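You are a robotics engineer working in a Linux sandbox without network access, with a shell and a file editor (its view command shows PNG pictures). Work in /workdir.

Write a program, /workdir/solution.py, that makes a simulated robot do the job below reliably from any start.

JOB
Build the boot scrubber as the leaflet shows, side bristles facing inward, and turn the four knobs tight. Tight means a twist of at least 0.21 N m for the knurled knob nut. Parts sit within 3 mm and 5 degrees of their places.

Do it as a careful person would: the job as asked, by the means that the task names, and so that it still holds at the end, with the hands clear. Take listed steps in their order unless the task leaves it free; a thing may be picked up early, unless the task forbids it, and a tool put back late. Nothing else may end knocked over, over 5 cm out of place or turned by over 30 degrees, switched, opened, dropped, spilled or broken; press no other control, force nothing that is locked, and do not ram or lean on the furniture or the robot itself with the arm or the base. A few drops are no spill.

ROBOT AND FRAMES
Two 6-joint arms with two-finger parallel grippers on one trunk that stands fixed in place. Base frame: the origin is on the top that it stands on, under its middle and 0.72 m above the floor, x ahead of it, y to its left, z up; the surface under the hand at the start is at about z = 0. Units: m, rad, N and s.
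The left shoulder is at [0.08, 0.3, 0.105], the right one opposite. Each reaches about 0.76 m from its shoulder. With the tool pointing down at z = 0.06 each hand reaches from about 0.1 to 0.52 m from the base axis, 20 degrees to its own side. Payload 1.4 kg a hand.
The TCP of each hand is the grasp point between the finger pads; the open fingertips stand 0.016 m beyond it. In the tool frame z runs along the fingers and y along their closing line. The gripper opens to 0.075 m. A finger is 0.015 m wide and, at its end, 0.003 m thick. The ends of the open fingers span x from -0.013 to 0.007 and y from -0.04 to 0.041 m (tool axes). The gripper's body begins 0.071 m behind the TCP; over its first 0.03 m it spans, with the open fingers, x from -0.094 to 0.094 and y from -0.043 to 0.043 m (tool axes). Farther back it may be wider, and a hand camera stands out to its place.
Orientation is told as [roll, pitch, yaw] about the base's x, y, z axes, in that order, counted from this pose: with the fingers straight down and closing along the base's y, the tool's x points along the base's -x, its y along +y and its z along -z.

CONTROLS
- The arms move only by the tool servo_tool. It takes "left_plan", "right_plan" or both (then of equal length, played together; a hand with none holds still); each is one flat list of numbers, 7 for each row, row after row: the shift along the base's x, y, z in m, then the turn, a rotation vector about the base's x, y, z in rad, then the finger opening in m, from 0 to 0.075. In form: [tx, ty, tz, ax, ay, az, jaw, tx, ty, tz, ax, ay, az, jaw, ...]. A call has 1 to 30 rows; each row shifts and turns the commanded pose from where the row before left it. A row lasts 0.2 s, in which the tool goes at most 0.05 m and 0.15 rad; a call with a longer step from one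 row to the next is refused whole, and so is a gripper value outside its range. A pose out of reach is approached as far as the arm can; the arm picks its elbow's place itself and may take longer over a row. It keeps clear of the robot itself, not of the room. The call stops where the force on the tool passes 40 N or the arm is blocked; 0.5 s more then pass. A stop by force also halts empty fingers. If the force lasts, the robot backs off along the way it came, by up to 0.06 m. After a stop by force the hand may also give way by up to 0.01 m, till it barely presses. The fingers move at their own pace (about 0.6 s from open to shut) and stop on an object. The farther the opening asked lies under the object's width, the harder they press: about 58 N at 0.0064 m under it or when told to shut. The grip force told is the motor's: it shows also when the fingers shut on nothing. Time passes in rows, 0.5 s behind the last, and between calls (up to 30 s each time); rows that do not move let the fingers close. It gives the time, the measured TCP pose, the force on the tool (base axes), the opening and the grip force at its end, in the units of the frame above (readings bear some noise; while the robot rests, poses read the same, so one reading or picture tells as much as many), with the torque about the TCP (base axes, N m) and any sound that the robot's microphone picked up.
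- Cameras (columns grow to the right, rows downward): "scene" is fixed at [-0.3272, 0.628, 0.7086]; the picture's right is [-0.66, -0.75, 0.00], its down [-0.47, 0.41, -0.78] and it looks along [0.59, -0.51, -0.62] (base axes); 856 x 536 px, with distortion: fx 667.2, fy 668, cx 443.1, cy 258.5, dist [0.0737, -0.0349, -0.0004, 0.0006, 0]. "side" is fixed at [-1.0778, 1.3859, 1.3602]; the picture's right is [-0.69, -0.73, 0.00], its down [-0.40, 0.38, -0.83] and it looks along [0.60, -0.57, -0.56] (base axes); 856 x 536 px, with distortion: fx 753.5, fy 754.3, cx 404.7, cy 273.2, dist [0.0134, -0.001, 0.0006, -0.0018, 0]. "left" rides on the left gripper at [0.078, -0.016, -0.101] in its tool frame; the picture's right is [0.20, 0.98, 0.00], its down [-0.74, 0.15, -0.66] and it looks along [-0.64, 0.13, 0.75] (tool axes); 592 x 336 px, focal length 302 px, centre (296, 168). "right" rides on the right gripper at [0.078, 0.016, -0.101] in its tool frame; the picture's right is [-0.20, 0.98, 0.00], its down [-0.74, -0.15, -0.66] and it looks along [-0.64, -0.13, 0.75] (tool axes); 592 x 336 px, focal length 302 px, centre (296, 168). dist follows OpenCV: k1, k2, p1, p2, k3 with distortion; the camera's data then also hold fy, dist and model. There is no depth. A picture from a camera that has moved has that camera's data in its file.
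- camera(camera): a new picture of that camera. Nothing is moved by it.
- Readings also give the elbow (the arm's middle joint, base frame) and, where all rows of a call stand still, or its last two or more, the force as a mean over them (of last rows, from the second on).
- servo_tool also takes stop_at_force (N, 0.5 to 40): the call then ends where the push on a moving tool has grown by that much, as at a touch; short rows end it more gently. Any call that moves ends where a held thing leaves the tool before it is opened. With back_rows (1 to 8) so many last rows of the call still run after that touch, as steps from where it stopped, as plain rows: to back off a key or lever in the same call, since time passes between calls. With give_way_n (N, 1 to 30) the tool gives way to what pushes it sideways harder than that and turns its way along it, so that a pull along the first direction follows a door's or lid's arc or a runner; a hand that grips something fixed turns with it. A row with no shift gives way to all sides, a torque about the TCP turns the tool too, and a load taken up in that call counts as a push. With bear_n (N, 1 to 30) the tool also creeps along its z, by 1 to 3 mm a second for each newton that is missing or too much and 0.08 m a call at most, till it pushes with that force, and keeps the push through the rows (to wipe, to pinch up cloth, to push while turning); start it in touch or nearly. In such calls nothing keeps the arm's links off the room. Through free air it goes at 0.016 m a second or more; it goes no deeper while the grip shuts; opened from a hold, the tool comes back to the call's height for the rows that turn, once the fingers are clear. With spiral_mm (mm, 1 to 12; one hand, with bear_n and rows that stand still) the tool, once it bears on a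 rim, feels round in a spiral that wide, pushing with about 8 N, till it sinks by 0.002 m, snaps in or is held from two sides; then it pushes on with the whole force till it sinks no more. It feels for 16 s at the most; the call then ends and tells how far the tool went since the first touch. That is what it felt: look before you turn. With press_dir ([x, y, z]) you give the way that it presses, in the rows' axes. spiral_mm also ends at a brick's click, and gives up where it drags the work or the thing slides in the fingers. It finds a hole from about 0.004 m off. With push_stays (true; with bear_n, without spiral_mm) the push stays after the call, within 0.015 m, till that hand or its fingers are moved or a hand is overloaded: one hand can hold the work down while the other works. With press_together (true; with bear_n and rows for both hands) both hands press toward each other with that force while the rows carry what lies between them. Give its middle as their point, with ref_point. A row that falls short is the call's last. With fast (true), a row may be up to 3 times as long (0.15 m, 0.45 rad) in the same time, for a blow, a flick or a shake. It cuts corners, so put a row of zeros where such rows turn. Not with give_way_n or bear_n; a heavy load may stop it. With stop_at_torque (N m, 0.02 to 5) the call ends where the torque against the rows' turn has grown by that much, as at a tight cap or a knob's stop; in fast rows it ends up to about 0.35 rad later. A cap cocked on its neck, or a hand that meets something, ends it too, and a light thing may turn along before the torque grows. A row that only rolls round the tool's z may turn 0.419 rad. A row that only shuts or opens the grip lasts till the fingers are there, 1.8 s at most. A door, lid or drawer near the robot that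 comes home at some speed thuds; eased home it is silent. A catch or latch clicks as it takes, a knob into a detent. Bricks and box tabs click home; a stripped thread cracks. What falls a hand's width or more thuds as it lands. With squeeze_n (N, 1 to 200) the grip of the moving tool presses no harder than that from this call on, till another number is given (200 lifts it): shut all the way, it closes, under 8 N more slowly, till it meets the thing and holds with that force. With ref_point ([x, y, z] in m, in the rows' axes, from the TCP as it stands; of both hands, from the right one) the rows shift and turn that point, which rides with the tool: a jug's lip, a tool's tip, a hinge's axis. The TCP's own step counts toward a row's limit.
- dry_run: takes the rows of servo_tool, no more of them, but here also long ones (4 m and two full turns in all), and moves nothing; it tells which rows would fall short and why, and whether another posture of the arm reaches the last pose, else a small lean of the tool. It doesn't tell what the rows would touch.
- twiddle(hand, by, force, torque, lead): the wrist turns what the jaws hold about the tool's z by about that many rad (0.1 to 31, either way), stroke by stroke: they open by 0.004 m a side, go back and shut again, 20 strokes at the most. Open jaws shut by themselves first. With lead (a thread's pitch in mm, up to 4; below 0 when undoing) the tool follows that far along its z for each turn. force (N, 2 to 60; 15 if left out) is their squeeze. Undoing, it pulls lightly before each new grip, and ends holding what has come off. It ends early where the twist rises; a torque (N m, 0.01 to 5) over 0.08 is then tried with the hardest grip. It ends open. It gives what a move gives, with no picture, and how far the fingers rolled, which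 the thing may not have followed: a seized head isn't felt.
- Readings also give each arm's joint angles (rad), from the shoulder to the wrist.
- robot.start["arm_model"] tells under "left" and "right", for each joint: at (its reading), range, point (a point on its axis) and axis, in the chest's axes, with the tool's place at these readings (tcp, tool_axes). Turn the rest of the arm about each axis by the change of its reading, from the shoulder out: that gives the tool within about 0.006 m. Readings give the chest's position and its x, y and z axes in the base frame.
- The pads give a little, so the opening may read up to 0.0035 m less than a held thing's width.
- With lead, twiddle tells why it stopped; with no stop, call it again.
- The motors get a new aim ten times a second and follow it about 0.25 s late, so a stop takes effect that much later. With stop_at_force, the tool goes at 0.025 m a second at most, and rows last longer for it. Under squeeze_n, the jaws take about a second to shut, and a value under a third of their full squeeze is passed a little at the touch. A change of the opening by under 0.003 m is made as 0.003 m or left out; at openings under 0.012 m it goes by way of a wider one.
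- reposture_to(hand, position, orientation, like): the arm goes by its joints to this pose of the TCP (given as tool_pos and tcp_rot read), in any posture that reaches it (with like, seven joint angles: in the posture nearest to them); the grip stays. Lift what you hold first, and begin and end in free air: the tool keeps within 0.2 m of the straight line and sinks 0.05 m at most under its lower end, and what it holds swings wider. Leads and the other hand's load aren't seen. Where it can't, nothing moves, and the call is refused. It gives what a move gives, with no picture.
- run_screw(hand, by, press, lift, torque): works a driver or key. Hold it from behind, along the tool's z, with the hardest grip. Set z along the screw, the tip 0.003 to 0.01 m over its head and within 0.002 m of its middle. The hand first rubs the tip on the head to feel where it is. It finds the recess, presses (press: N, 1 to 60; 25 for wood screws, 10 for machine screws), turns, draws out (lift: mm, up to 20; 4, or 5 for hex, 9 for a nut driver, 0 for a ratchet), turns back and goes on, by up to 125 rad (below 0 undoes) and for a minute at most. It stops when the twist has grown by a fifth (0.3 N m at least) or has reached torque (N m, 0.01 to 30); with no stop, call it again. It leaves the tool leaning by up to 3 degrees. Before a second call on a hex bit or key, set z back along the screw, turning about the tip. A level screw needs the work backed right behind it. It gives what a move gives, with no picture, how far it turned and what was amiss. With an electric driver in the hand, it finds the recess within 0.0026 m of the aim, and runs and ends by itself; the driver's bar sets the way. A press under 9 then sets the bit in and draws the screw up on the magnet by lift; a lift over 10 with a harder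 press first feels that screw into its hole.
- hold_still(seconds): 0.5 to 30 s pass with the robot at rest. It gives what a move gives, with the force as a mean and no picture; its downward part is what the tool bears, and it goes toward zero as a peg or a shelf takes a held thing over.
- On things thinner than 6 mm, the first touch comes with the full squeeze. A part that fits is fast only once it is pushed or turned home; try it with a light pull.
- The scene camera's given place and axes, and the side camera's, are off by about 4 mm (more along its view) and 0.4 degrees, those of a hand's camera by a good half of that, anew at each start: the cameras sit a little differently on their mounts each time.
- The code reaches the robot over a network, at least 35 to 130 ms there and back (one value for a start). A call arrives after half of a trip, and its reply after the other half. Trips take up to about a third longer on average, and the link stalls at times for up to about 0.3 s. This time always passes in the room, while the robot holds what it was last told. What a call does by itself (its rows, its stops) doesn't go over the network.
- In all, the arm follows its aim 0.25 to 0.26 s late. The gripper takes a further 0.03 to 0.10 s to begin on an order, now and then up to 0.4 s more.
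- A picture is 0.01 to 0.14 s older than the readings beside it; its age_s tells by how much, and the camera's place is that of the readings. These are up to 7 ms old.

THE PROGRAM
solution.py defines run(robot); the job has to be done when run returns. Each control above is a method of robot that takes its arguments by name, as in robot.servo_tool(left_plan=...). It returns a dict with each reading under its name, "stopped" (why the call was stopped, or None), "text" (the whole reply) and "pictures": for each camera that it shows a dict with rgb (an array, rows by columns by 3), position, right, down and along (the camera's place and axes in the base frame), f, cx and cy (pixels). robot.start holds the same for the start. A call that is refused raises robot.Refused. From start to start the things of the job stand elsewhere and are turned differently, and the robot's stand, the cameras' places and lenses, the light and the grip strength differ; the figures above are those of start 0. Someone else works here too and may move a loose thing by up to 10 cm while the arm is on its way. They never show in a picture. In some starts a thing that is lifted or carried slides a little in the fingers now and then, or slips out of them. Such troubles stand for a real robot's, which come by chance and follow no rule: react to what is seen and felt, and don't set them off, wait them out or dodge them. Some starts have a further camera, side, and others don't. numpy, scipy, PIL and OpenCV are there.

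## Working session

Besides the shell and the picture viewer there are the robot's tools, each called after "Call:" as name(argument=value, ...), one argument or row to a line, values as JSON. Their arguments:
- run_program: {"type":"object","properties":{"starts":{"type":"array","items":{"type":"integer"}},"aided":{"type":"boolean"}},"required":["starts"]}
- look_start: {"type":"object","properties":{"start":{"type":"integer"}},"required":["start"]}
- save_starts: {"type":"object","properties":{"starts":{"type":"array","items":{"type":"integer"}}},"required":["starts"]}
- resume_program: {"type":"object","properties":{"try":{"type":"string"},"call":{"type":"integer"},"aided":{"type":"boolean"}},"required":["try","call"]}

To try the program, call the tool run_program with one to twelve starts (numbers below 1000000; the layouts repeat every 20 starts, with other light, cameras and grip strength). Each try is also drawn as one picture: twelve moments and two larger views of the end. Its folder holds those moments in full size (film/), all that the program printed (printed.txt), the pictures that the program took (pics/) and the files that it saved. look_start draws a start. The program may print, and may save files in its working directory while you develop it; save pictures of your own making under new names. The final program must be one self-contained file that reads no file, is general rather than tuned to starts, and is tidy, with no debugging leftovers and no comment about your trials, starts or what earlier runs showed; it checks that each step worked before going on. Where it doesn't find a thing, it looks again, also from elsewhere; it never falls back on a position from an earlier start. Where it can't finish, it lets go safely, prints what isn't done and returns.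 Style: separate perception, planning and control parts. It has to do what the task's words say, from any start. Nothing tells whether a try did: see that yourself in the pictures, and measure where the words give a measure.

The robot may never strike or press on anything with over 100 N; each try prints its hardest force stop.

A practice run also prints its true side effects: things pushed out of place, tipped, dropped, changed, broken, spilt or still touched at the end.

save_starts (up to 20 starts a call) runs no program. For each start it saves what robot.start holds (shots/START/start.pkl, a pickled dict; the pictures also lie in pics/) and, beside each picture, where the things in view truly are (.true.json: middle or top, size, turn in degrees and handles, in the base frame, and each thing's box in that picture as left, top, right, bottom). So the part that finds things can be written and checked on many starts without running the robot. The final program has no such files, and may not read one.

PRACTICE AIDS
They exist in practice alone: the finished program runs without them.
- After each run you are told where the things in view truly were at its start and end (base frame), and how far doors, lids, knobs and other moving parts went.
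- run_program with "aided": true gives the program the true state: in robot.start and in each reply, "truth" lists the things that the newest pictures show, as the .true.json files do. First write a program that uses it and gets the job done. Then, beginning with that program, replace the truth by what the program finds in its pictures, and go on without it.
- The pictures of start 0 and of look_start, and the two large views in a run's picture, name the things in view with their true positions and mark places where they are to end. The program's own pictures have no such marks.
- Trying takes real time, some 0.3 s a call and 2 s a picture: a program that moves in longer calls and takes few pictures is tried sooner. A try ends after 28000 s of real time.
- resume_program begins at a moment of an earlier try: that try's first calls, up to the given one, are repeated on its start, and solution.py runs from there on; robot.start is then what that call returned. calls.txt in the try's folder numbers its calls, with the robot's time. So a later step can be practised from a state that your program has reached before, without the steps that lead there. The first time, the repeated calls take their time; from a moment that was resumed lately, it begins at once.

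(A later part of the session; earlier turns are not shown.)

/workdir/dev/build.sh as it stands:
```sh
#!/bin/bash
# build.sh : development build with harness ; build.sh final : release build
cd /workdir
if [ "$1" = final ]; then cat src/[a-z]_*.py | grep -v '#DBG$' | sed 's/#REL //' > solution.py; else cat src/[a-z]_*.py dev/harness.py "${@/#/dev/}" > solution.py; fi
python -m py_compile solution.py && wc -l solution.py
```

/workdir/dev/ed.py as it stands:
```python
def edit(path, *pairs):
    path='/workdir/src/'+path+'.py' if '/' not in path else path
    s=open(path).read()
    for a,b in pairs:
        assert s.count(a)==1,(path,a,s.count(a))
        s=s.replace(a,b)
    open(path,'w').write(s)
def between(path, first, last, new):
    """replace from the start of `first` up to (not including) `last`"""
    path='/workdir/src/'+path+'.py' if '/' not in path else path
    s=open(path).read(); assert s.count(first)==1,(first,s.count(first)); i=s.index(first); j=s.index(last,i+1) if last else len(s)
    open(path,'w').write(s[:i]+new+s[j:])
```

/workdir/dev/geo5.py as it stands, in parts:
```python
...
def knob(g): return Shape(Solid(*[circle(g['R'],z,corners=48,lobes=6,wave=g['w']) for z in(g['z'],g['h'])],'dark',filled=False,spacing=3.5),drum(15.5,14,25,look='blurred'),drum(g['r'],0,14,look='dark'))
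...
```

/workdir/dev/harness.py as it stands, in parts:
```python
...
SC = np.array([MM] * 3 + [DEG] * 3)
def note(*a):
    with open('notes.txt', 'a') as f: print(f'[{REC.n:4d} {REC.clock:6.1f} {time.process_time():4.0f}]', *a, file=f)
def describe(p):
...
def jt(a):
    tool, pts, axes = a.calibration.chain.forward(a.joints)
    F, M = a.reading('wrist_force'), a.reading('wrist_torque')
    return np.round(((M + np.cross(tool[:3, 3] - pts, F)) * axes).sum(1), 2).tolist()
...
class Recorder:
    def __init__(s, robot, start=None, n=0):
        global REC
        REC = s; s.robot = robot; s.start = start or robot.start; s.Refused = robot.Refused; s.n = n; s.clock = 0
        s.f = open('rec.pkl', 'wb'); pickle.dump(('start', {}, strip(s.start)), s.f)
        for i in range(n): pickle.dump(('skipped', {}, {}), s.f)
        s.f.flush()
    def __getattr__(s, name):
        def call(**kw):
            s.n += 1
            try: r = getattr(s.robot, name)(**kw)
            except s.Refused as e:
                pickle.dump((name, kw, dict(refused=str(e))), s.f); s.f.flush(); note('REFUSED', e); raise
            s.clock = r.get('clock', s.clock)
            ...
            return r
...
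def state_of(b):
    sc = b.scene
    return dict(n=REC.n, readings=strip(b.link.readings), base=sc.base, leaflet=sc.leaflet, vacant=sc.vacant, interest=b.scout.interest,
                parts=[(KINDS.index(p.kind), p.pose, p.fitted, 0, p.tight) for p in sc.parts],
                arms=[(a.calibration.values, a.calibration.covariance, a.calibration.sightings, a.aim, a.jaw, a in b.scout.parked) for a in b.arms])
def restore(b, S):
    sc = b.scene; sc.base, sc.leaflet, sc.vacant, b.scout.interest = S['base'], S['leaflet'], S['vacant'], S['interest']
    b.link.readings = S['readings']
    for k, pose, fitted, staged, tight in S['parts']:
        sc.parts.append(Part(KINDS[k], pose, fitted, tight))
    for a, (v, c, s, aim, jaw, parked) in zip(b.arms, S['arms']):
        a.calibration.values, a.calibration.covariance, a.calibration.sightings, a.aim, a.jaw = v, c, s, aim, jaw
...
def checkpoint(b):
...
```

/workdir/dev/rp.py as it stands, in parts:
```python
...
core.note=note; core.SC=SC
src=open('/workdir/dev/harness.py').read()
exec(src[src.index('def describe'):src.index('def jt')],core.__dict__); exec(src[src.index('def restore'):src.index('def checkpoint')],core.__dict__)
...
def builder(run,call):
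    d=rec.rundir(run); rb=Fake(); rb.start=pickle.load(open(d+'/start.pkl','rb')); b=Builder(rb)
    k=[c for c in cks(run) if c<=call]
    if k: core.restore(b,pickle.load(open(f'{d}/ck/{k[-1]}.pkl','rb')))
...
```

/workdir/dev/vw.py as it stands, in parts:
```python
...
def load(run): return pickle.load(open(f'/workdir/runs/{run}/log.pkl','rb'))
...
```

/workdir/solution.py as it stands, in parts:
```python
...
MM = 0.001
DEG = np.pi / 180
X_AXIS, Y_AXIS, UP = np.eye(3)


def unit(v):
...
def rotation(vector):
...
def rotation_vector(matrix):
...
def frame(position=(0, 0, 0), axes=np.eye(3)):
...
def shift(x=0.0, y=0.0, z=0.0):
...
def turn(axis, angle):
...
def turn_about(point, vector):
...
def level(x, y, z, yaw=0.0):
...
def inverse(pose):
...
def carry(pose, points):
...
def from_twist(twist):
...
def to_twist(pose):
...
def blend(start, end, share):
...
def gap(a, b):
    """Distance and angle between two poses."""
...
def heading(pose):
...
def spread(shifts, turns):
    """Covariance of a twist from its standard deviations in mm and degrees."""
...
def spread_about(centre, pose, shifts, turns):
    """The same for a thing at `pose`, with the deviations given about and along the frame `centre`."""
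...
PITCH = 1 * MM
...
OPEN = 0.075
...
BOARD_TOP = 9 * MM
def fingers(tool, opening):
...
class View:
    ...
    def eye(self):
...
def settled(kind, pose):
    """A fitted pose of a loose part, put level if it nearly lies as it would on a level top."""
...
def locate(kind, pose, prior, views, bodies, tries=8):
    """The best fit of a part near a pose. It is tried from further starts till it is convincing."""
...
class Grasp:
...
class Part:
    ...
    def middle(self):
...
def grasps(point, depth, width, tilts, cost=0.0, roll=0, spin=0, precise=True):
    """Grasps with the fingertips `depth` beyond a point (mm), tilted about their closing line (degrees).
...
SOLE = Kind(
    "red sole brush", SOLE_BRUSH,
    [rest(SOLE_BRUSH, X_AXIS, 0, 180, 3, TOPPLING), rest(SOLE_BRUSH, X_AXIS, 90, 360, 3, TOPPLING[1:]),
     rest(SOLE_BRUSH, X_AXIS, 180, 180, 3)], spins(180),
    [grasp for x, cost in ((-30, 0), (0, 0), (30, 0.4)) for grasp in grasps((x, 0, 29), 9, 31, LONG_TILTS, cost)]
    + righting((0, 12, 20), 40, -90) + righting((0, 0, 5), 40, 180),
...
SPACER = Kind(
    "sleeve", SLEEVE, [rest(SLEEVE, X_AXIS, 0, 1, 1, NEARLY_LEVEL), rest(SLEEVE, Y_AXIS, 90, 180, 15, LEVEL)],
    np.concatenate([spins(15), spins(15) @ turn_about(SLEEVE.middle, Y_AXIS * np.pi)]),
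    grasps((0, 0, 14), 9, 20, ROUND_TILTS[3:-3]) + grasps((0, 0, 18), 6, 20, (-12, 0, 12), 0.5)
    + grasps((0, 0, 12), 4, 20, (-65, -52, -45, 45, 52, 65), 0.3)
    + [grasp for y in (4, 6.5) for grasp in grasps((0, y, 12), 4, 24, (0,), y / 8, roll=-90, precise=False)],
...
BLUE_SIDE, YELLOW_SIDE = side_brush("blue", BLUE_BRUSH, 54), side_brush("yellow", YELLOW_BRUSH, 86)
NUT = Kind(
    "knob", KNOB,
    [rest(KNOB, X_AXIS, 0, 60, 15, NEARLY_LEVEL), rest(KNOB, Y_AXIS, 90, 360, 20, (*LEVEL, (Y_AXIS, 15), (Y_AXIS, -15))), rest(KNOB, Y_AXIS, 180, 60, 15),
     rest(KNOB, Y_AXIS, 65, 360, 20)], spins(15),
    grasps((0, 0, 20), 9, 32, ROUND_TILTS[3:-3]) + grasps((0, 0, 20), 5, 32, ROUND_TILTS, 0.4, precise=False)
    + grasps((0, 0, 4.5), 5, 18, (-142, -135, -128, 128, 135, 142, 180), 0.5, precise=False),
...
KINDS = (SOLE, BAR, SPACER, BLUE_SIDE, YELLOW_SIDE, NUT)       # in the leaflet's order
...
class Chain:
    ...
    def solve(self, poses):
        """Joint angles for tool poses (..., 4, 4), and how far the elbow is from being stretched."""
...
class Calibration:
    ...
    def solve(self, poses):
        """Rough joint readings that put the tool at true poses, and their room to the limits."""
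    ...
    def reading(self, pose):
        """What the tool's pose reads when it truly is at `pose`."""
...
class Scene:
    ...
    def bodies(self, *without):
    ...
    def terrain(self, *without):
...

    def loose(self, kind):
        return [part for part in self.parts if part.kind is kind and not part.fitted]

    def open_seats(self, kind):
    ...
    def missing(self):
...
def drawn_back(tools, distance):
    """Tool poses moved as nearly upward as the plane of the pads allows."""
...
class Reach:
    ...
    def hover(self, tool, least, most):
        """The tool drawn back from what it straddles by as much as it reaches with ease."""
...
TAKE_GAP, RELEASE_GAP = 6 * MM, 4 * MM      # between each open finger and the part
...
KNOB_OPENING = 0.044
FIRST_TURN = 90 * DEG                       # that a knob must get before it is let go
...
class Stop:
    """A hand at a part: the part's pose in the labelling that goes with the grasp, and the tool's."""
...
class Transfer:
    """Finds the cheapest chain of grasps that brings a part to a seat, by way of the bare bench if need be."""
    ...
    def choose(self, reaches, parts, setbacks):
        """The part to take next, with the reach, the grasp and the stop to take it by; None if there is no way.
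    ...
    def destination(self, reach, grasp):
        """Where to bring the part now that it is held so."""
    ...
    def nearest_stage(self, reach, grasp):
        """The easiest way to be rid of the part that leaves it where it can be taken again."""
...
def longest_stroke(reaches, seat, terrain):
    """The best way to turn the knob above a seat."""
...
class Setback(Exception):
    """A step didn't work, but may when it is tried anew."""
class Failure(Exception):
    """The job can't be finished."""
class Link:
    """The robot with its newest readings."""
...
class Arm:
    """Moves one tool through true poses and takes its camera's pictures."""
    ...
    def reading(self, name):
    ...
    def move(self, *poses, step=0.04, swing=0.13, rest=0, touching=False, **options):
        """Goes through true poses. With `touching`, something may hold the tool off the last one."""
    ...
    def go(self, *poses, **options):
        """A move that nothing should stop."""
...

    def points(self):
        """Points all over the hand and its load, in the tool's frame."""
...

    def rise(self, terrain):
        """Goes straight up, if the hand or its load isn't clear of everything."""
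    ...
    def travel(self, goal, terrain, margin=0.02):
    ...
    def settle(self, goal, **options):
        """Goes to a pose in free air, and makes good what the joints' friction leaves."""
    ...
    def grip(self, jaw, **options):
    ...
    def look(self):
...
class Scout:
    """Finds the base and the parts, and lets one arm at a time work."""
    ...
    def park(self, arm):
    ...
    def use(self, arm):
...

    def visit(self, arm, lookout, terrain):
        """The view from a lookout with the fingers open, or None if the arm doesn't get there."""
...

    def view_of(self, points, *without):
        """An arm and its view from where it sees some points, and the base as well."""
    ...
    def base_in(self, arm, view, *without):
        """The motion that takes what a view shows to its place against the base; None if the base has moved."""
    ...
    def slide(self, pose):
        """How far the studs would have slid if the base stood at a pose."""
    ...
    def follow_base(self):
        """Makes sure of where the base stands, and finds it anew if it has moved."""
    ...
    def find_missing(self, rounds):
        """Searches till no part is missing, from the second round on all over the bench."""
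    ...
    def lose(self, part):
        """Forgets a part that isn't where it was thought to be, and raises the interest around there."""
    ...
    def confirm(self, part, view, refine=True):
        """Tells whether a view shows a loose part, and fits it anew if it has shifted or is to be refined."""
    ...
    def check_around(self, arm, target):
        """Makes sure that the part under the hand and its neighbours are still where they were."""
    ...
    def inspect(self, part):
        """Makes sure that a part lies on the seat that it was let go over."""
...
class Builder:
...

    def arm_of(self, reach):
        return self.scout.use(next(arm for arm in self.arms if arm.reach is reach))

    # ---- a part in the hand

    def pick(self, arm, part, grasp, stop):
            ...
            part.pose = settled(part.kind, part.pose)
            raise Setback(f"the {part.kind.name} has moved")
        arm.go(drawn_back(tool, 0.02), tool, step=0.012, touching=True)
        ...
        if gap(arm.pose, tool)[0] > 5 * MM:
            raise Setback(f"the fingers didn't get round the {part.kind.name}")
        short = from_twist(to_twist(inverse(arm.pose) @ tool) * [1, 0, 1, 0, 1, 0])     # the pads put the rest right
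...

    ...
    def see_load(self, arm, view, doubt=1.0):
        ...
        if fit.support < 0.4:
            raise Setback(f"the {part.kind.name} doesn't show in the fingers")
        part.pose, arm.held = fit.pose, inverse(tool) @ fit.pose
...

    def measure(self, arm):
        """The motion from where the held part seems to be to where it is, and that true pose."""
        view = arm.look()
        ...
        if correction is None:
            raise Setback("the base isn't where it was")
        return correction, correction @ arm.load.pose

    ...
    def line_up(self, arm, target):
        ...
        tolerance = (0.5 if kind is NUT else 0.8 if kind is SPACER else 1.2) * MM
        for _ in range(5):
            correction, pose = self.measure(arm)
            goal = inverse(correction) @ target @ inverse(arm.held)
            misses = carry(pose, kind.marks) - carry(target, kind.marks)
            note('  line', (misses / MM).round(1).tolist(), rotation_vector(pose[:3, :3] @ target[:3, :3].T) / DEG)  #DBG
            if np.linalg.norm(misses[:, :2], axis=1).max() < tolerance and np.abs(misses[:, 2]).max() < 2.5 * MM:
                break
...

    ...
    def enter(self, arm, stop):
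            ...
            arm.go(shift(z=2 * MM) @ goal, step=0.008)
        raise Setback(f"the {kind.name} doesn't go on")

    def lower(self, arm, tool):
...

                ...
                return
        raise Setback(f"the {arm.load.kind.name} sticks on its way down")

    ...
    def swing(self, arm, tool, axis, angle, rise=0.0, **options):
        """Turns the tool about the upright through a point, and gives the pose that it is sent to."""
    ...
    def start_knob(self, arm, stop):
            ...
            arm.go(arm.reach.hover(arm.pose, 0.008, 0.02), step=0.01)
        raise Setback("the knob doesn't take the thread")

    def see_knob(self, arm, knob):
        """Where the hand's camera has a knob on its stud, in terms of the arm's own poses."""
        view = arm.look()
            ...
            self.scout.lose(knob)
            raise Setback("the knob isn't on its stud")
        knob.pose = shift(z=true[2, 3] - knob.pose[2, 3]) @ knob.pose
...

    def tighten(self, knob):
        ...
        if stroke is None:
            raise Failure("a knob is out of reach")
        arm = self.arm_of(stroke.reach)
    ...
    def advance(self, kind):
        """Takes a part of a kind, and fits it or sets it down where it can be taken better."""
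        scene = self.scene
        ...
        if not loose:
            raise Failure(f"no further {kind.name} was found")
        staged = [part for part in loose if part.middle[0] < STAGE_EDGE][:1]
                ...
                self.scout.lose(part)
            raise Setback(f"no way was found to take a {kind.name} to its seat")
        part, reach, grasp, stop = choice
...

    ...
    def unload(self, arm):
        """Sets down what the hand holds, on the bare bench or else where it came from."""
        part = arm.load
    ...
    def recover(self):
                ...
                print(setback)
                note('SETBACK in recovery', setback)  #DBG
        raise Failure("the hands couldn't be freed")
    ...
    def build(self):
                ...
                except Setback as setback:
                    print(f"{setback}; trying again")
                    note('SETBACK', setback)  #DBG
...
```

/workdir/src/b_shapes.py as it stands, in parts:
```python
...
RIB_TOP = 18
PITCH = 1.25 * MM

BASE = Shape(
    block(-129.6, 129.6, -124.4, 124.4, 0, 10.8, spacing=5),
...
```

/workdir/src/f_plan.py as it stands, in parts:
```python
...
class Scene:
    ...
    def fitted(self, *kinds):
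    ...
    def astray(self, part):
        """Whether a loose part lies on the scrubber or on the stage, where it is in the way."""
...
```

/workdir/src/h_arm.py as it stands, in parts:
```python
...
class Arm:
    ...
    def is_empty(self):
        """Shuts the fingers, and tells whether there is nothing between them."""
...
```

```bash
cd /workdir/dev; python - <<'E'
from ed import *
edit('i_scout',('''        for _ in range(5):
            arm, view = self.view_of(carry(part.pose, kind.shape.points[::4]), part)
            correction = self.base_in(arm, view)
            if correction is None or slide(scene.base, correction @ scene.base) > 2.5 * MM:
                self.follow_base()
''','''        for attempt in range(5):
            arm, view = self.view_of(carry(part.pose, kind.shape.points[::4]), part)
            correction = self.base_in(arm, view)
            if correction is None or attempt == 0 and slide(scene.base, correction @ scene.base) > 2.5 * MM:
                self.follow_base()
'''))
E
cat > ../src/j_build.py <<'E'
# =============================================================================
# Control: taking, fitting and turning parts
# =============================================================================

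class Fitter:
    """The moves by which a hand takes a part, and fits it or sets it down."""

    GRIP = 50               # N
    CLEARANCE = 3.5 * MM    # under a part while it is lined up
    # Shifts to try (mm), along and across the camera's line of sight: to get a part on, and to free it where it catches.
    PECKS = [(0, 0), (0, 0), (1.2, 0), (-1.2, 0), (0, 1), (0, -1), (0, 0), (2.4, 0), (-2.4, 0), (3.6, 0), (-3.6, 0)]
    NUDGES = [(0, 0), (3, 0), (-3, 0), (0, 2.5), (0, -2.5), (5, 0), (-5, 0), (3, 3), (-3, -3), (3, -3), (-3, 3), (0, 0)]

    def __init__(self, scout):
        self.scout, self.scene = scout, scout.scene

    # ---- a part in the hand

    def pick(self, arm, part, grasp, stop):
        part.pose = stop.pose
        hold, planned = inverse(stop.pose) @ stop.tool, part.middle
        arm.jaw = min(grasp.width + 2 * TAKE_GAP, OPEN)
        arm.travel(arm.reach.hover(stop.tool, 0.04, 0.07), self.scene.terrain())
        self.scout.check_around(arm, part)
        arm.go(drawn_back(part.pose @ hold, 0.024))
        self.scout.check_around(arm, part)
        tool = part.pose @ hold
        if np.linalg.norm(part.middle - planned) > 0.012 or arm.calibration.solve(tool)[1] < 0:
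            part.pose = settled(part.kind, part.pose)
            raise Setback(f"the {part.kind.name} has moved")
        arm.go(drawn_back(tool, 0.02), tool, step=0.012, touching=True)
        note('down', to_twist(inverse(tool) @ arm.pose) / SC)  #DBG
        if gap(arm.pose, tool)[0] > 5 * MM:
            raise Setback(f"the fingers didn't get round the {part.kind.name}")
        short = from_twist(to_twist(inverse(arm.pose) @ tool) * [1, 0, 1, 0, 1, 0])     # the pads put the rest right
        arm.grip(0, squeeze_n=self.GRIP)
        note('shut', arm.opening / MM, grasp.width / MM)  #DBG
        arm.load, arm.held, arm.origin = part, short @ inverse(grasp.pose), arm.pose
        if part.kind in (SOLE, BLUE_SIDE) and abs(carry(part.pose, part.kind.shape.corners)[:, 2] - BOARD_TOP).min() < 4 * MM:
            self.scene.vacate(part.middle[:2])
        arm.go(arm.reach.hover(tool, 0.04, 0.06), step=0.02)
        if not grasp.width - 7 * MM < arm.opening < grasp.width + 4 * MM:
            raise Setback(f"the {part.kind.name} isn't in the fingers as it should be")
        self.see_load(arm, arm.look(), 2.0)

    def see_load(self, arm, view, doubt=1.0):
        """Measures how the part lies in the fingers. `doubt` is about how many mm it may have shifted."""
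        part, tool = arm.load, arm.pose
        turns = np.array([0.3, 0.5, 0.3] if part.kind.phases else [0.6, 1.8, 0.6])

        def sought(shifts, turns, tries):
            prior = spread_about(np.eye(4), arm.held, shifts * np.array([1, 0.6, 1]), turns)
            return locate(part.kind, tool @ arm.held, prior, [view], self.scene.bodies(part), tries)

        fit = sought(doubt, doubt * turns, 1)
        if fit.support < (0.75 if doubt >= 1 else 0.5):
            slipped = sought(3.5, (1.5, 4, 1.5), 25 if fit.support < 0.5 else 8)
            fit = slipped if slipped.support > fit.support + 0.1 else fit
        note('  load', part.kind.name, doubt, round(fit.support, 2), round(fit.amount), to_twist(inverse(tool) @ fit.pose @ inverse(arm.held)) / SC)  #DBG
        if fit.support < 0.35:
            raise Setback(f"the {part.kind.name} doesn't show in the fingers")
        part.pose, arm.held = fit.pose, inverse(tool) @ fit.pose
        view.riders.append(part.body)

    def measure(self, arm, doubt=1.0):
        """The motion from where the held part seems to be to where it is, and that true pose."""
        view = arm.look()
        self.see_load(arm, view, doubt)
        correction = self.scout.base_in(arm, view, arm.load)
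        if correction is None:
            raise Setback("the base isn't where it was")
        return correction, correction @ arm.load.pose

    def release(self, arm):
        part = arm.load
        part.pose = arm.pose @ arm.held
        arm.grip(arm.opening + 2 * RELEASE_GAP + 1.5 * MM)
        arm.load = None
        return part

    def set_down(self, arm, stop, measure=True):
        arm.travel(arm.reach.hover(stop.tool, 0.04, 0.06), self.scene.terrain(arm.load))
        if measure:
            self.see_load(arm, arm.look())
        tool = stop.pose @ inverse(arm.held)
        arm.settle(shift(z=0.008) @ tool, step=0.02)
        arm.go(shift(z=-1 * MM) @ tool, step=0.004, touching=True)
        part = self.release(arm)
        arm.go(drawn_back(tool, 0.02), arm.reach.hover(tool, 0.04, 0.06), step=0.02)
        if stop.topples or not self.scout.confirm(part, arm.look()):
            self.scout.lose(part)
        part.pose = settled(part.kind, part.pose)

    def unload(self, arm):
        """Sets down what the hand holds, on the bare bench or else where it came from."""
        part = arm.load
        part.pose = arm.pose @ arm.held
        if arm.is_empty():
            arm.load = None
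            self.scout.lose(part)
            return
        transfer = Transfer(part.kind, self.scene, self.scene.terrain(part))
        stop = transfer.nearest_stage(arm.reach, Grasp(inverse(arm.held), arm.opening))
        if np.isinf(stop.cost):
            stop = Stop(0, shift(z=2 * MM) @ arm.origin @ arm.held, arm.origin)
        self.set_down(arm, stop, measure=False)

    # ---- fitting

    def line_up(self, arm, target):
        """Brings the held part to a pose over the base, and gives the tool's pose for that."""
        kind = arm.load.kind
        tolerance = (0.6 if kind is NUT else 0.8 if kind is SPACER else 1.2) * MM
        for _ in range(3):
            correction, pose = self.measure(arm, 0.3)
            goal = inverse(correction) @ target @ inverse(arm.held)
            misses = carry(pose, kind.marks) - carry(target, kind.marks)
            note('  line', (misses / MM).round(1).tolist(), rotation_vector(pose[:3, :3] @ target[:3, :3].T) / DEG)  #DBG
            if np.linalg.norm(misses[:, :2], axis=1).max() < tolerance and np.abs(misses[:, 2]).max() < 2.5 * MM:
                break
            arm.settle(goal, step=0.02)
        return goal

    def offsets(self, arm, shifts):
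        sight = arm.pose[:3, :3] @ arm.reach.mount[:3, 3]
        axes = rotation(UP * np.arctan2(sight[1], sight[0]))
        return [frame(axes[:, :2] @ offset * MM) for offset in shifts]

    def approach(self, arm, stop):
        """Brings the held part close over where it first meets the scrubber, and gives that pose of the part."""
        kind = arm.load.kind
        entry = shift(z=kind.entry - stop.pose[2, 3]) @ stop.pose
        heights = (0.012, 0.028) if len(kind.holes) else (0.04, 0.05)
        arm.travel(arm.reach.hover(entry @ inverse(arm.held), *heights), self.scene.terrain(arm.load))
        correction, _ = self.measure(arm)
        arm.settle(inverse(correction) @ shift(z=self.CLEARANCE) @ entry @ inverse(arm.held), step=0.02)
        return entry

    def enter(self, arm, stop):
        """Gets the held part started on its studs, and gives the tool's pose that would put it at the stop.

        A round part's distance from the camera is measured poorly. Where it comes to stand on
        the stud's top, the depth that it seems to have tells by how much.
        """
        kind, entry, touches = arm.load.kind, self.approach(arm, stop), []
        depth, enough = (7 * MM, 1.9 * MM) if kind is NUT else (11 * MM, 5 * MM)
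        for offset in self.offsets(arm, self.PECKS):
            top = np.clip(min(touches) + 0.2 * MM, -1.6 * MM, 1.6 * MM) if touches and kind.phases else 0
            error = 1.3 * top * unit(entry[:3, 3] - (arm.pose @ arm.reach.mount)[:3, 3])
            target = offset @ frame(error + self.CLEARANCE * UP) @ entry
            goal = self.line_up(arm, target)
            arm.go(shift(z=-self.CLEARANCE - depth) @ goal, step=0.004, touching=True)
            correction, pose = self.measure(arm)
            touches.append(kind.entry - carry(pose, kind.marks)[:, 2].max())
            note('peck', kind.name, (target - entry)[:2, 3] / MM, 'seen', (kind.entry - carry(pose, kind.marks)[:, 2]) / MM, 'at', (pose[:2, 3] - entry[:2, 3]) / MM, 'tool z', round(arm.pose[2, 3] / MM, 1))  #DBG
            if touches[-1] - top > enough and np.linalg.norm((pose - entry)[:2, 3]) < 5 * MM:
                if kind.phases:
                    arm.held = inverse(arm.pose) @ frame([*(entry - pose)[:2, 3], top]) @ arm.pose @ arm.held
                return inverse(correction) @ stop.pose @ inverse(arm.held)
            arm.go(shift(z=2 * MM) @ goal, step=0.008)
        raise Setback(f"the {kind.name} doesn't go on")

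    def slide_on(self, arm, stop):
        """Slides the held part down its studs, and rocks it free where it catches."""
        tool = self.enter(arm, stop)
        offsets = self.offsets(arm, self.NUDGES)

        def height():
            return (arm.pose - tool)[2, 3]

        while True:
            goal = max(height() - 0.03, -1.5 * MM)
            arm.go((offsets[0] if height() > 0.035 else blend(np.eye(4), offsets[0], 0.5)) @ shift(z=goal) @ tool, step=0.012, touching=True)
            note('  lower', round(goal / MM), to_twist(inverse(shift(z=goal) @ tool) @ arm.pose) / SC, round((height() - goal) / MM, 1), arm.reading('wrist_force'))  #DBG
            if height() - goal > 11 * MM:
                note('JAM', arm.load.kind.name, round(height() / MM), self.NUDGES[-len(offsets)])  #DBG
                offsets.pop(0)
                if not offsets:
                    raise Setback(f"the {arm.load.kind.name} sticks on its way down")
                arm.go(offsets[0] @ shift(z=height() + 8 * MM) @ tool, step=0.012, touching=True)
            elif goal < 0:
                return

    def lay_in(self, arm, stop):
        """Lays the held sole brush between its ribs, with a rub to either side in case an end rests on one."""
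        above = shift(z=self.CLEARANCE) @ self.approach(arm, stop)
        tool = shift(z=(stop.pose - above)[2, 3]) @ self.line_up(arm, above)
        arm.go(*[frame(way * MM * stop.seat[:3, 0] - 3 * MM * UP) @ tool for way in (0, -3.5, 3.5, 0)], step=0.004, touching=True)

    def start_knob(self, arm, stop):
        """Turns the held knob onto its thread till it holds against a pull."""
        for _ in range(3):
            free = self.enter(arm, stop)
            tool, _ = arm.swing(shift(z=-7 * MM) @ free, (free @ arm.held)[:3, 3], -FIRST_TURN, touching=True)
            arm.move(shift(z=13 * MM) @ tool, step=0.004, touching=True)
            note('pull', (arm.pose - free)[2, 3] / MM, arm.reading('wrist_force'), arm.opening / MM)  #DBG
            if (arm.pose - free)[2, 3] < 0.5 * MM:
                arm.move(shift(z=4 * MM) @ tool, step=0.004, touching=True)
                return
            arm.go(arm.reach.hover(arm.pose, 0.008, 0.02), step=0.01)
        raise Setback("the knob doesn't take the thread")

    def fit(self, arm, stop):
        """Puts the held part on its seat. One that slips out right over it is looked for there, too."""
        kind = arm.load.kind
        try:
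            (self.start_knob if kind is NUT else self.lay_in if kind is SOLE else self.slide_on)(arm, stop)
        except Setback as setback:
            if np.linalg.norm((arm.pose @ arm.held - stop.pose)[:2, 3]) > 6 * MM or not arm.is_empty():
                raise
            print(setback)
            note('DROPPED over the seat', setback)  #DBG
        part = self.release(arm)
        if kind is NUT:
            part.pose, part.fitted = frame([*stop.seat[:2, 3], NUT.entry - KNOB_LEAD_IN]), True
            arm.grip(KNOB_OPENING)
            arm.go(arm.reach.hover(arm.pose, 0.015, 0.04), step=0.02)
        else:
            part.pose = shift(z=(stop.seat - stop.pose)[2, 3]) @ stop.pose
            arm.move(shift(z=0.02) @ arm.pose, step=0.012, touching=True)
            self.scout.inspect(part)


class Turner:
    """The moves by which a hand turns the knobs that are on their studs."""

    GRIP = 30               # N
    SNUG = 0.25             # N m at which a stroke stops
    TIGHT = 0.42            # N m as read: the 0.21 that is asked, the wrist's friction and a margin
    STIFFNESS = 9.0         # N m of the wrist for each rad that it is held back

    def __init__(self, scout):
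        self.scout, self.scene = scout, scout.scene

    def see_knob(self, arm, knob):
        """Where the hand's camera has a knob on its stud, in terms of the arm's own poses."""
        view = arm.look()
        fit = locate(NUT, knob.pose, spread((2, 2, 2), (0.5, 0.5, 0)), [view], self.scene.bodies(knob))
        correction = self.scout.base_in(arm, view)
        if correction is None:
            raise Setback("the base isn't where it was")
        miss = (correction @ fit.pose - knob.pose)[:3, 3]
        note('knob', round(fit.support, 2), round(fit.amount), 'counted', round(knob.pose[2, 3] / MM, 1), 'miss', miss / MM)  #DBG
        if fit.support < 0.4 or np.linalg.norm(miss[:2]) > 6 * MM:
            self.scout.lose(knob)
            raise Setback("the knob isn't on its stud")
        if miss[2] > 3 * MM:
            knob.pose = shift(z=miss[2]) @ knob.pose
        return (inverse(correction) @ knob.pose + fit.pose)[:3, 3] / 2

    def lean_on(self, arm, axis):
        """Turns the held knob on by small steps, and tells whether the twist has reached what makes it tight."""
        tool = arm.pose
        for _ in range(20):
            lacking = self.TIGHT - arm.twist(axis)
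            note('  lean', round(arm.twist(axis), 2), 'lag', rotation_vector(arm.pose[:3, :3] @ tool[:3, :3].T) / DEG, 'yaw', round(heading(arm.pose) / DEG, 1), arm.reading('wrist_force'), jt(arm))  #DBG
            if lacking <= 0:
                return True
            tool = turn_about(axis, -UP * (lacking / self.STIFFNESS + 0.8 * DEG)) @ tool
            if arm.move(tool, touching=True):
                break
        return False

    def screw(self, knob, most, pace):
        """Turns a knob clockwise, stroke by stroke, till it is tight but by `most` at the most. Gives the angle."""
        seat = frame([*knob.pose[:2, 3], NUT.seats[0][2, 3]])
        stroke = longest_stroke([arm.reach for arm in self.scout.arms], seat, self.scene.terrain(knob))
        if stroke is None:
            raise Failure("a knob is out of reach")
        arm = self.scout.arm_of(stroke.reach)
        note('stroke', arm.side, knob.pose[:3, 3] / MM, NUT.grasps.index(stroke.grasp), round(stroke.first / DEG), round(stroke.angle / DEG))  #DBG
        arm.jaw, total = KNOB_OPENING, 0.0
        arm.travel(arm.reach.hover(level(*knob.pose[:3, 3], stroke.first) @ stroke.grasp.pose, 0.018, 0.04), self.scene.terrain())
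        for count in range(int(most / stroke.angle) + 6):
            if count % 4 == 0:
                axis = self.see_knob(arm, knob)
            tool = level(*axis, stroke.first) @ stroke.grasp.pose
            arm.settle(tool, step=0.015)
            arm.grip(0, squeeze_n=self.GRIP)
            if abs(arm.opening - stroke.grasp.width) > 4 * MM:
                arm.grip(KNOB_OPENING)
                raise Setback("the fingers didn't get hold of the knob")
            angle = min(stroke.angle, most - total)
            _, stop = arm.swing(tool, axis, -angle, -PITCH * angle / TURN, touching=True, pace=pace, stop_at_torque=self.SNUG)
            twist = arm.twist(axis)  #DBG
            knob.tight = bool(stop) and knob.pose[2, 3] < seat[2, 3] + 4 * MM and self.lean_on(arm, axis)
            turned = (0.3 - heading(arm.pose @ inverse(tool))) % TURN - 0.3
            note('turn', count, stop and stop[:60], round(turned / DEG), 'twist', round(twist, 2), 'off', (arm.pose @ inverse(stroke.grasp.pose))[:3, 3] / MM - axis / MM, arm.reading('wrist_force'), 'tight' * knob.tight)  #DBG
            arm.grip(KNOB_OPENING)
            total, fall = total + turned, shift(z=-PITCH * turned / TURN)
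            axis, knob.pose = carry(fall, axis), fall @ knob.pose
            if knob.tight or total > most - 15 * DEG:
                arm.go(arm.reach.hover(arm.pose, 0.018, 0.04), step=0.02)
                return total
            arm.swing(level(*axis, stroke.first - turned) @ stroke.grasp.pose, axis, turned)
        raise Setback("the knob turns hard")


# =============================================================================
# Control: the job
# =============================================================================

class Builder:
    """Chooses step after step from what is known of the scene, and recovers from setbacks."""

    PATIENCE = 40           # steps without a further part on the scrubber; a setback counts threefold
    SLACK = 1.1 * MM        # left under each knob till all are on, since one that presses alone tips up the bar

    def __init__(self, robot):
        link = Link(robot)
        self.scout = Scout(link, [Arm(link, side) for side in ("left", "right")])
        self.scene, self.fitter, self.turner = self.scout.scene, Fitter(self.scout), Turner(self.scout)
        self.setbacks = Counter()       # that each part, and each pair of reach and grasp, has led to

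    def plan(self, kind):
        """A transfer of a part of a kind, and its first leg. Parts that lie in the way come first."""
        scene, reaches = self.scene, [arm.reach for arm in self.scout.arms]
        if scene.missing() and (self.scout.interest.max() > 0.5 or not scene.loose(kind)):
            self.scout.find_missing(2 if scene.loose(kind) else 3)
        loose = scene.loose(kind)
        if not loose:
            raise Failure(f"no further {kind.name} was found")
        for parts, lifted in [*[([part], [part]) for part in loose if scene.astray(part)], (loose, [])]:
            transfer = Transfer(kind, scene, scene.terrain(*lifted))
            choice = transfer.choose(reaches, parts, self.setbacks)
            if choice:
                return transfer, choice
        for part in loose:
            self.scout.lose(part)
        self.setbacks[kind] += 1
        raise (Setback if self.setbacks[kind] < 4 else Failure)(f"no way was found to take a {kind.name} to its seat")

    def advance(self, kind):
        """Takes a part of a kind, and fits it or sets it down where it can be taken better."""
        transfer, (part, reach, grasp, stop) = self.plan(kind)
        arm = self.scout.arm_of(reach)
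        note('PICK', arm.side, describe(part), 'grasp', kind.grasps.index(grasp), 'cost', round(transfer.cost, 1), round(stop.cost, 1))  #DBG
        try:
            self.fitter.pick(arm, part, grasp, stop)
            transfer.terrain = self.scene.terrain(part)
            stop = transfer.destination(reach, Grasp(inverse(arm.held), grasp.width, precise=grasp.precise))
            if np.isinf(stop.cost):
                raise Setback(f"the {kind.name} can't be brought anywhere as it is held")
            note('TO', stop.seat is not None, stop.pose[:3, 3] / MM, round(stop.cost, 1))  #DBG
            (self.fitter.set_down if stop.seat is None else self.fitter.fit)(arm, stop)
        except Setback:
            self.setbacks.update([part, (reach, grasp)])
            if self.setbacks[part] > 1 and arm.load is None and part in self.scene.loose(kind) and not self.scene.astray(part):
                self.scout.lose(part)
            raise

    def excess(self, knob):
        """The angle by which a knob can be turned before only its slack is left."""
        return (knob.pose[2, 3] - NUT.seats[0][2, 3] - self.SLACK) / PITCH * TURN

    def run_down(self, knob):
        self.turner.screw(knob, self.excess(knob), 1.0)

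    def tighten(self, knob):
        """Turns a knob tight. If it gives, the others may have come loose, and are tried again in turn."""
        turned = self.turner.screw(knob, 3 * TURN, 0.45)
        note('TIGHTENED', round(turned / DEG), knob.tight)  #DBG
        for other in self.scene.fitted(NUT):
            other.tight &= other is knob or turned < 20 * DEG
        self.scene.parts.sort(key=lambda part: part is knob)

    def next_step(self):
        """What is to be done next, as a function with its argument; None when the job is done."""
        knobs = [knob for knob in self.scene.fitted(NUT) if not knob.tight]
        steps = [(self.run_down, knob) for knob in knobs if self.excess(knob) > 45 * DEG]
        steps += [(self.advance, kind) for kind in KINDS if self.scene.open_seats(kind)]
        return next(iter(steps + [(self.tighten, knob) for knob in knobs]), None)

    def free_hands(self):
        for arm in self.scout.arms:
            if arm.load:
                self.fitter.unload(arm)
            arm.rise(self.scene.terrain())

    def withdraw(self):
        self.free_hands()
        for arm in self.scout.arms:
            self.scout.park(arm)

    def persist(self, *actions):
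        """Does some actions, from the first again after a setback."""
        for _ in range(4):
            try:
                for action in actions:
                    action()
                return
            except Setback as setback:
                print(f"{setback}; trying again")
                note('SETBACK in recovery', setback)  #DBG
                last = setback
        raise Failure(last)

    def build(self):
        self.persist(self.scout.find_base); checkpoint(self)  #DBG
        #REL self.persist(self.scout.find_base)
        self.scout.find_missing(3)
        efforts = Counter()
        while step := self.next_step():
            checkpoint(self)  #DBG
            stage = len(self.scene.fitted(*KINDS))
            efforts[stage] += 1
            if efforts[stage] > self.PATIENCE:
                raise Failure("trying again doesn't help")
            try:
                step[0](step[1])
            except Setback as setback:
                print(f"{setback}; trying again")
                note('SETBACK', setback)  #DBG
                efforts[stage] += 2
                self.persist(self.free_hands, self.scout.follow_base)

    def undone(self):
        """What is still to do, in words."""
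        counts = {f"{kind.name} to fit": len(kind.seats) - len(self.scene.fitted(kind)) for kind in KINDS}
        counts["knob to turn tight"] = len(NUT.seats) - sum(knob.tight for knob in self.scene.fitted(NUT))
        return ", ".join(f"{count} x {task}" for task, count in counts.items() if count)


def run(robot):
    builder = Builder(robot)
    try:
        builder.build()
        print("The boot scrubber is built, and its four knobs are tight.")
    except Failure as failure:
        print(f"Giving up: {failure}. Not done: {builder.undone()}.")
        note('FAILURE', failure)  #DBG
    try:
        builder.persist(builder.withdraw)
    except Failure as failure:
        print(f"The hands couldn't be taken clear: {failure}.")
E
python - <<'E'
from ed import *
edit('a_geometry',("DEG = np.pi / 180\n","DEG = np.pi / 180\nTURN = 2 * np.pi\n"))
edit('b_shapes',("PITCH = 1.25 * MM\n","PITCH = 1.25 * MM\nKNOB_LEAD_IN = 3.2 * MM     # how far a knob is down its stud once it has taken the thread\n"))
edit('f_plan',('''    def loose(self, kind):''','''    def vacate(self, place):
        if all(np.linalg.norm(place - other) > 0.03 for other in self.vacant):
            self.vacant.append(place)

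    def loose(self, kind):'''))
edit('h_arm',('''    def points(self):''','''    def swing(self, tool, axis, angle, rise=0.0, **options):
        """Turns the tool from a pose about the upright through a point. Gives the last pose, and what `move` does."""
        poses = [shift(z=rise * share) @ turn_about(axis, UP * angle * share) @ tool
                 for share in np.linspace(0, 1, int(abs(angle) / 0.15) + 2)[1:]]
        return poses[-1], self.move(*poses, **options)

    def points(self):'''))
edit('i_scout',('''    def visit(self''','''    def arm_of(self, reach):
        return self.use(next(arm for arm in self.arms if arm.reach is reach))

    def visit(self'''))
edit('/workdir/dev/harness.py',("b.link.readings), base","b.scout.link.readings), base"),("for a in b.arms])","for a in b.scout.arms])"),("    b.link.readings = S","    b.scout.link.readings = S"),("zip(b.arms,","zip(b.scout.arms,"),
 ("            s.n += 1\n","            s.n += 1\n            if s.n > 1500: note('WATCHDOG calls'); raise SystemExit\n"),
 ("    with open('notes.txt', 'a')","    if str(a[0]).startswith('SETBACK'):\n        REC.setbacks += 1\n        if REC.setbacks > 12: note('WATCHDOG setbacks', *a); raise SystemExit\n    with open('notes.txt', 'a')"),
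 ("s.n = n; s.clock = 0","s.n = n; s.clock = 0; s.setbacks = 0"))
edit('/workdir/dev/rp.py',("    k=[c for c in cks","    b.arms=b.scout.arms; b.link=b.scout.link\n    k=[c for c in cks"))
E
cd ..; bash dev/build.sh; grep -n "rest=\|swing=" src/*.py; python -m pyflakes solution.py 2>/dev/null | head
```

```text
2358 solution.py
```

```bash
cd /workdir && wc -l src/* solution.py && ls dev runs | head -100
```

```text
   219 src/a_geometry.py
    78 src/b_shapes.py
   190 src/c_fit.py
   192 src/d_find.py
   139 src/d_kit.py
   165 src/e_kin.py
   220 src/f_plan.py
   195 src/g_transfer.py
   157 src/h_arm.py
   297 src/i_scout.py
   435 src/j_build.py
  2358 solution.py
  4645 total
dev:
G.pkl
base0.py
build.sh
cal.pkl
cal1.py
cal2.pkl
cal2.py
cal3.py
cal4.py
cal5.py
core.py
ed.py
eng0.py
geo1.pkl
geo1.py
geo2.pkl
geo2.py
geo3.py
geo4.py
geo5.py
harness.py
kin0.py
lay.py
loads.py
nt.sh
rec.py
rp.py
sv.py
t1.py
t10.py
t11.py
t12.py
t13.py
t14.py
t15.py
t16.py
t17.py
t18.py
t19.py
t2.py
t20.py
t21.py
t22.py
t3.py
t4.py
t5.py
t6.py
t7.py
t8.py
t9.py
vw.py
x1.py
x2.py
x3.py
x4.py
x_common.py

runs:
002_start16
003_start16
004_start0
004_start1
004_start16
004_start2
005_start0
006_start0
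007_start0
008_start0
009_start0
010_start0
010_start11
011_start0
011_start1
011_start12
011_start15
011_start16
011_start17
011_start19
011_start4
011_start5
011_start7
011_start8
011_start9
012_start3
013_start3
014_start3
015_start3
016_start3
017_start1
017_start2
017_start5
017_start9
```

```bash
cd /workdir && cat dev/rp.py && cat dev/build.sh
```

```text
"""offline replay: builder(run, ck) and view(b, C, call)"""
import rec
from core import *
import glob,os
SC = np.array([MM] * 3 + [DEG] * 3)
import core
def note(*a): print(*a)
core.note=note; core.SC=SC
src=open('/workdir/dev/harness.py').read()
exec(src[src.index('def describe'):src.index('def jt')],core.__dict__); exec(src[src.index('def restore'):src.index('def checkpoint')],core.__dict__)
describe=core.describe
np.set_printoptions(precision=1)
class Fake: pass
def cks(run): return sorted(int(os.path.basename(f)[:-4]) for f in glob.glob(rec.rundir(run)+'/ck/*.pkl'))
def builder(run,call):
    d=rec.rundir(run); rb=Fake(); rb.start=pickle.load(open(d+'/start.pkl','rb')); b=Builder(rb)
    b.arms=b.scout.arms; b.link=b.scout.link
    k=[c for c in cks(run) if c<=call]
    if k: core.restore(b,pickle.load(open(f'{d}/ck/{k[-1]}.pkl','rb')))
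    b.C=rec.calls(run); return b
def view(b,call):
    n,kw,r=b.C[call]; side=kw['camera']; arm=[a for a in b.arms if a.side==side][0]
    i=call
    while 'left_tool_pos' not in b.C[i][2]: i-=1
    b.link.readings=b.C[i][2]
    return arm,arm.view(rec.pic(r['pictures'][side]))
def out(ims,cols=2,S=1): sheet(ims,cols,'/workdir/v/a.png',S)
#!/bin/bash
# build.sh : development build with harness ; build.sh final : release build
cd /workdir
if [ "$1" = final ]; then cat src/[a-z]_*.py | grep -v '#DBG$' | sed 's/#REL //' > solution.py; else cat src/[a-z]_*.py dev/harness.py "${@/#/dev/}" > solution.py; fi
python -m py_compile solution.py && wc -l solution.py
```

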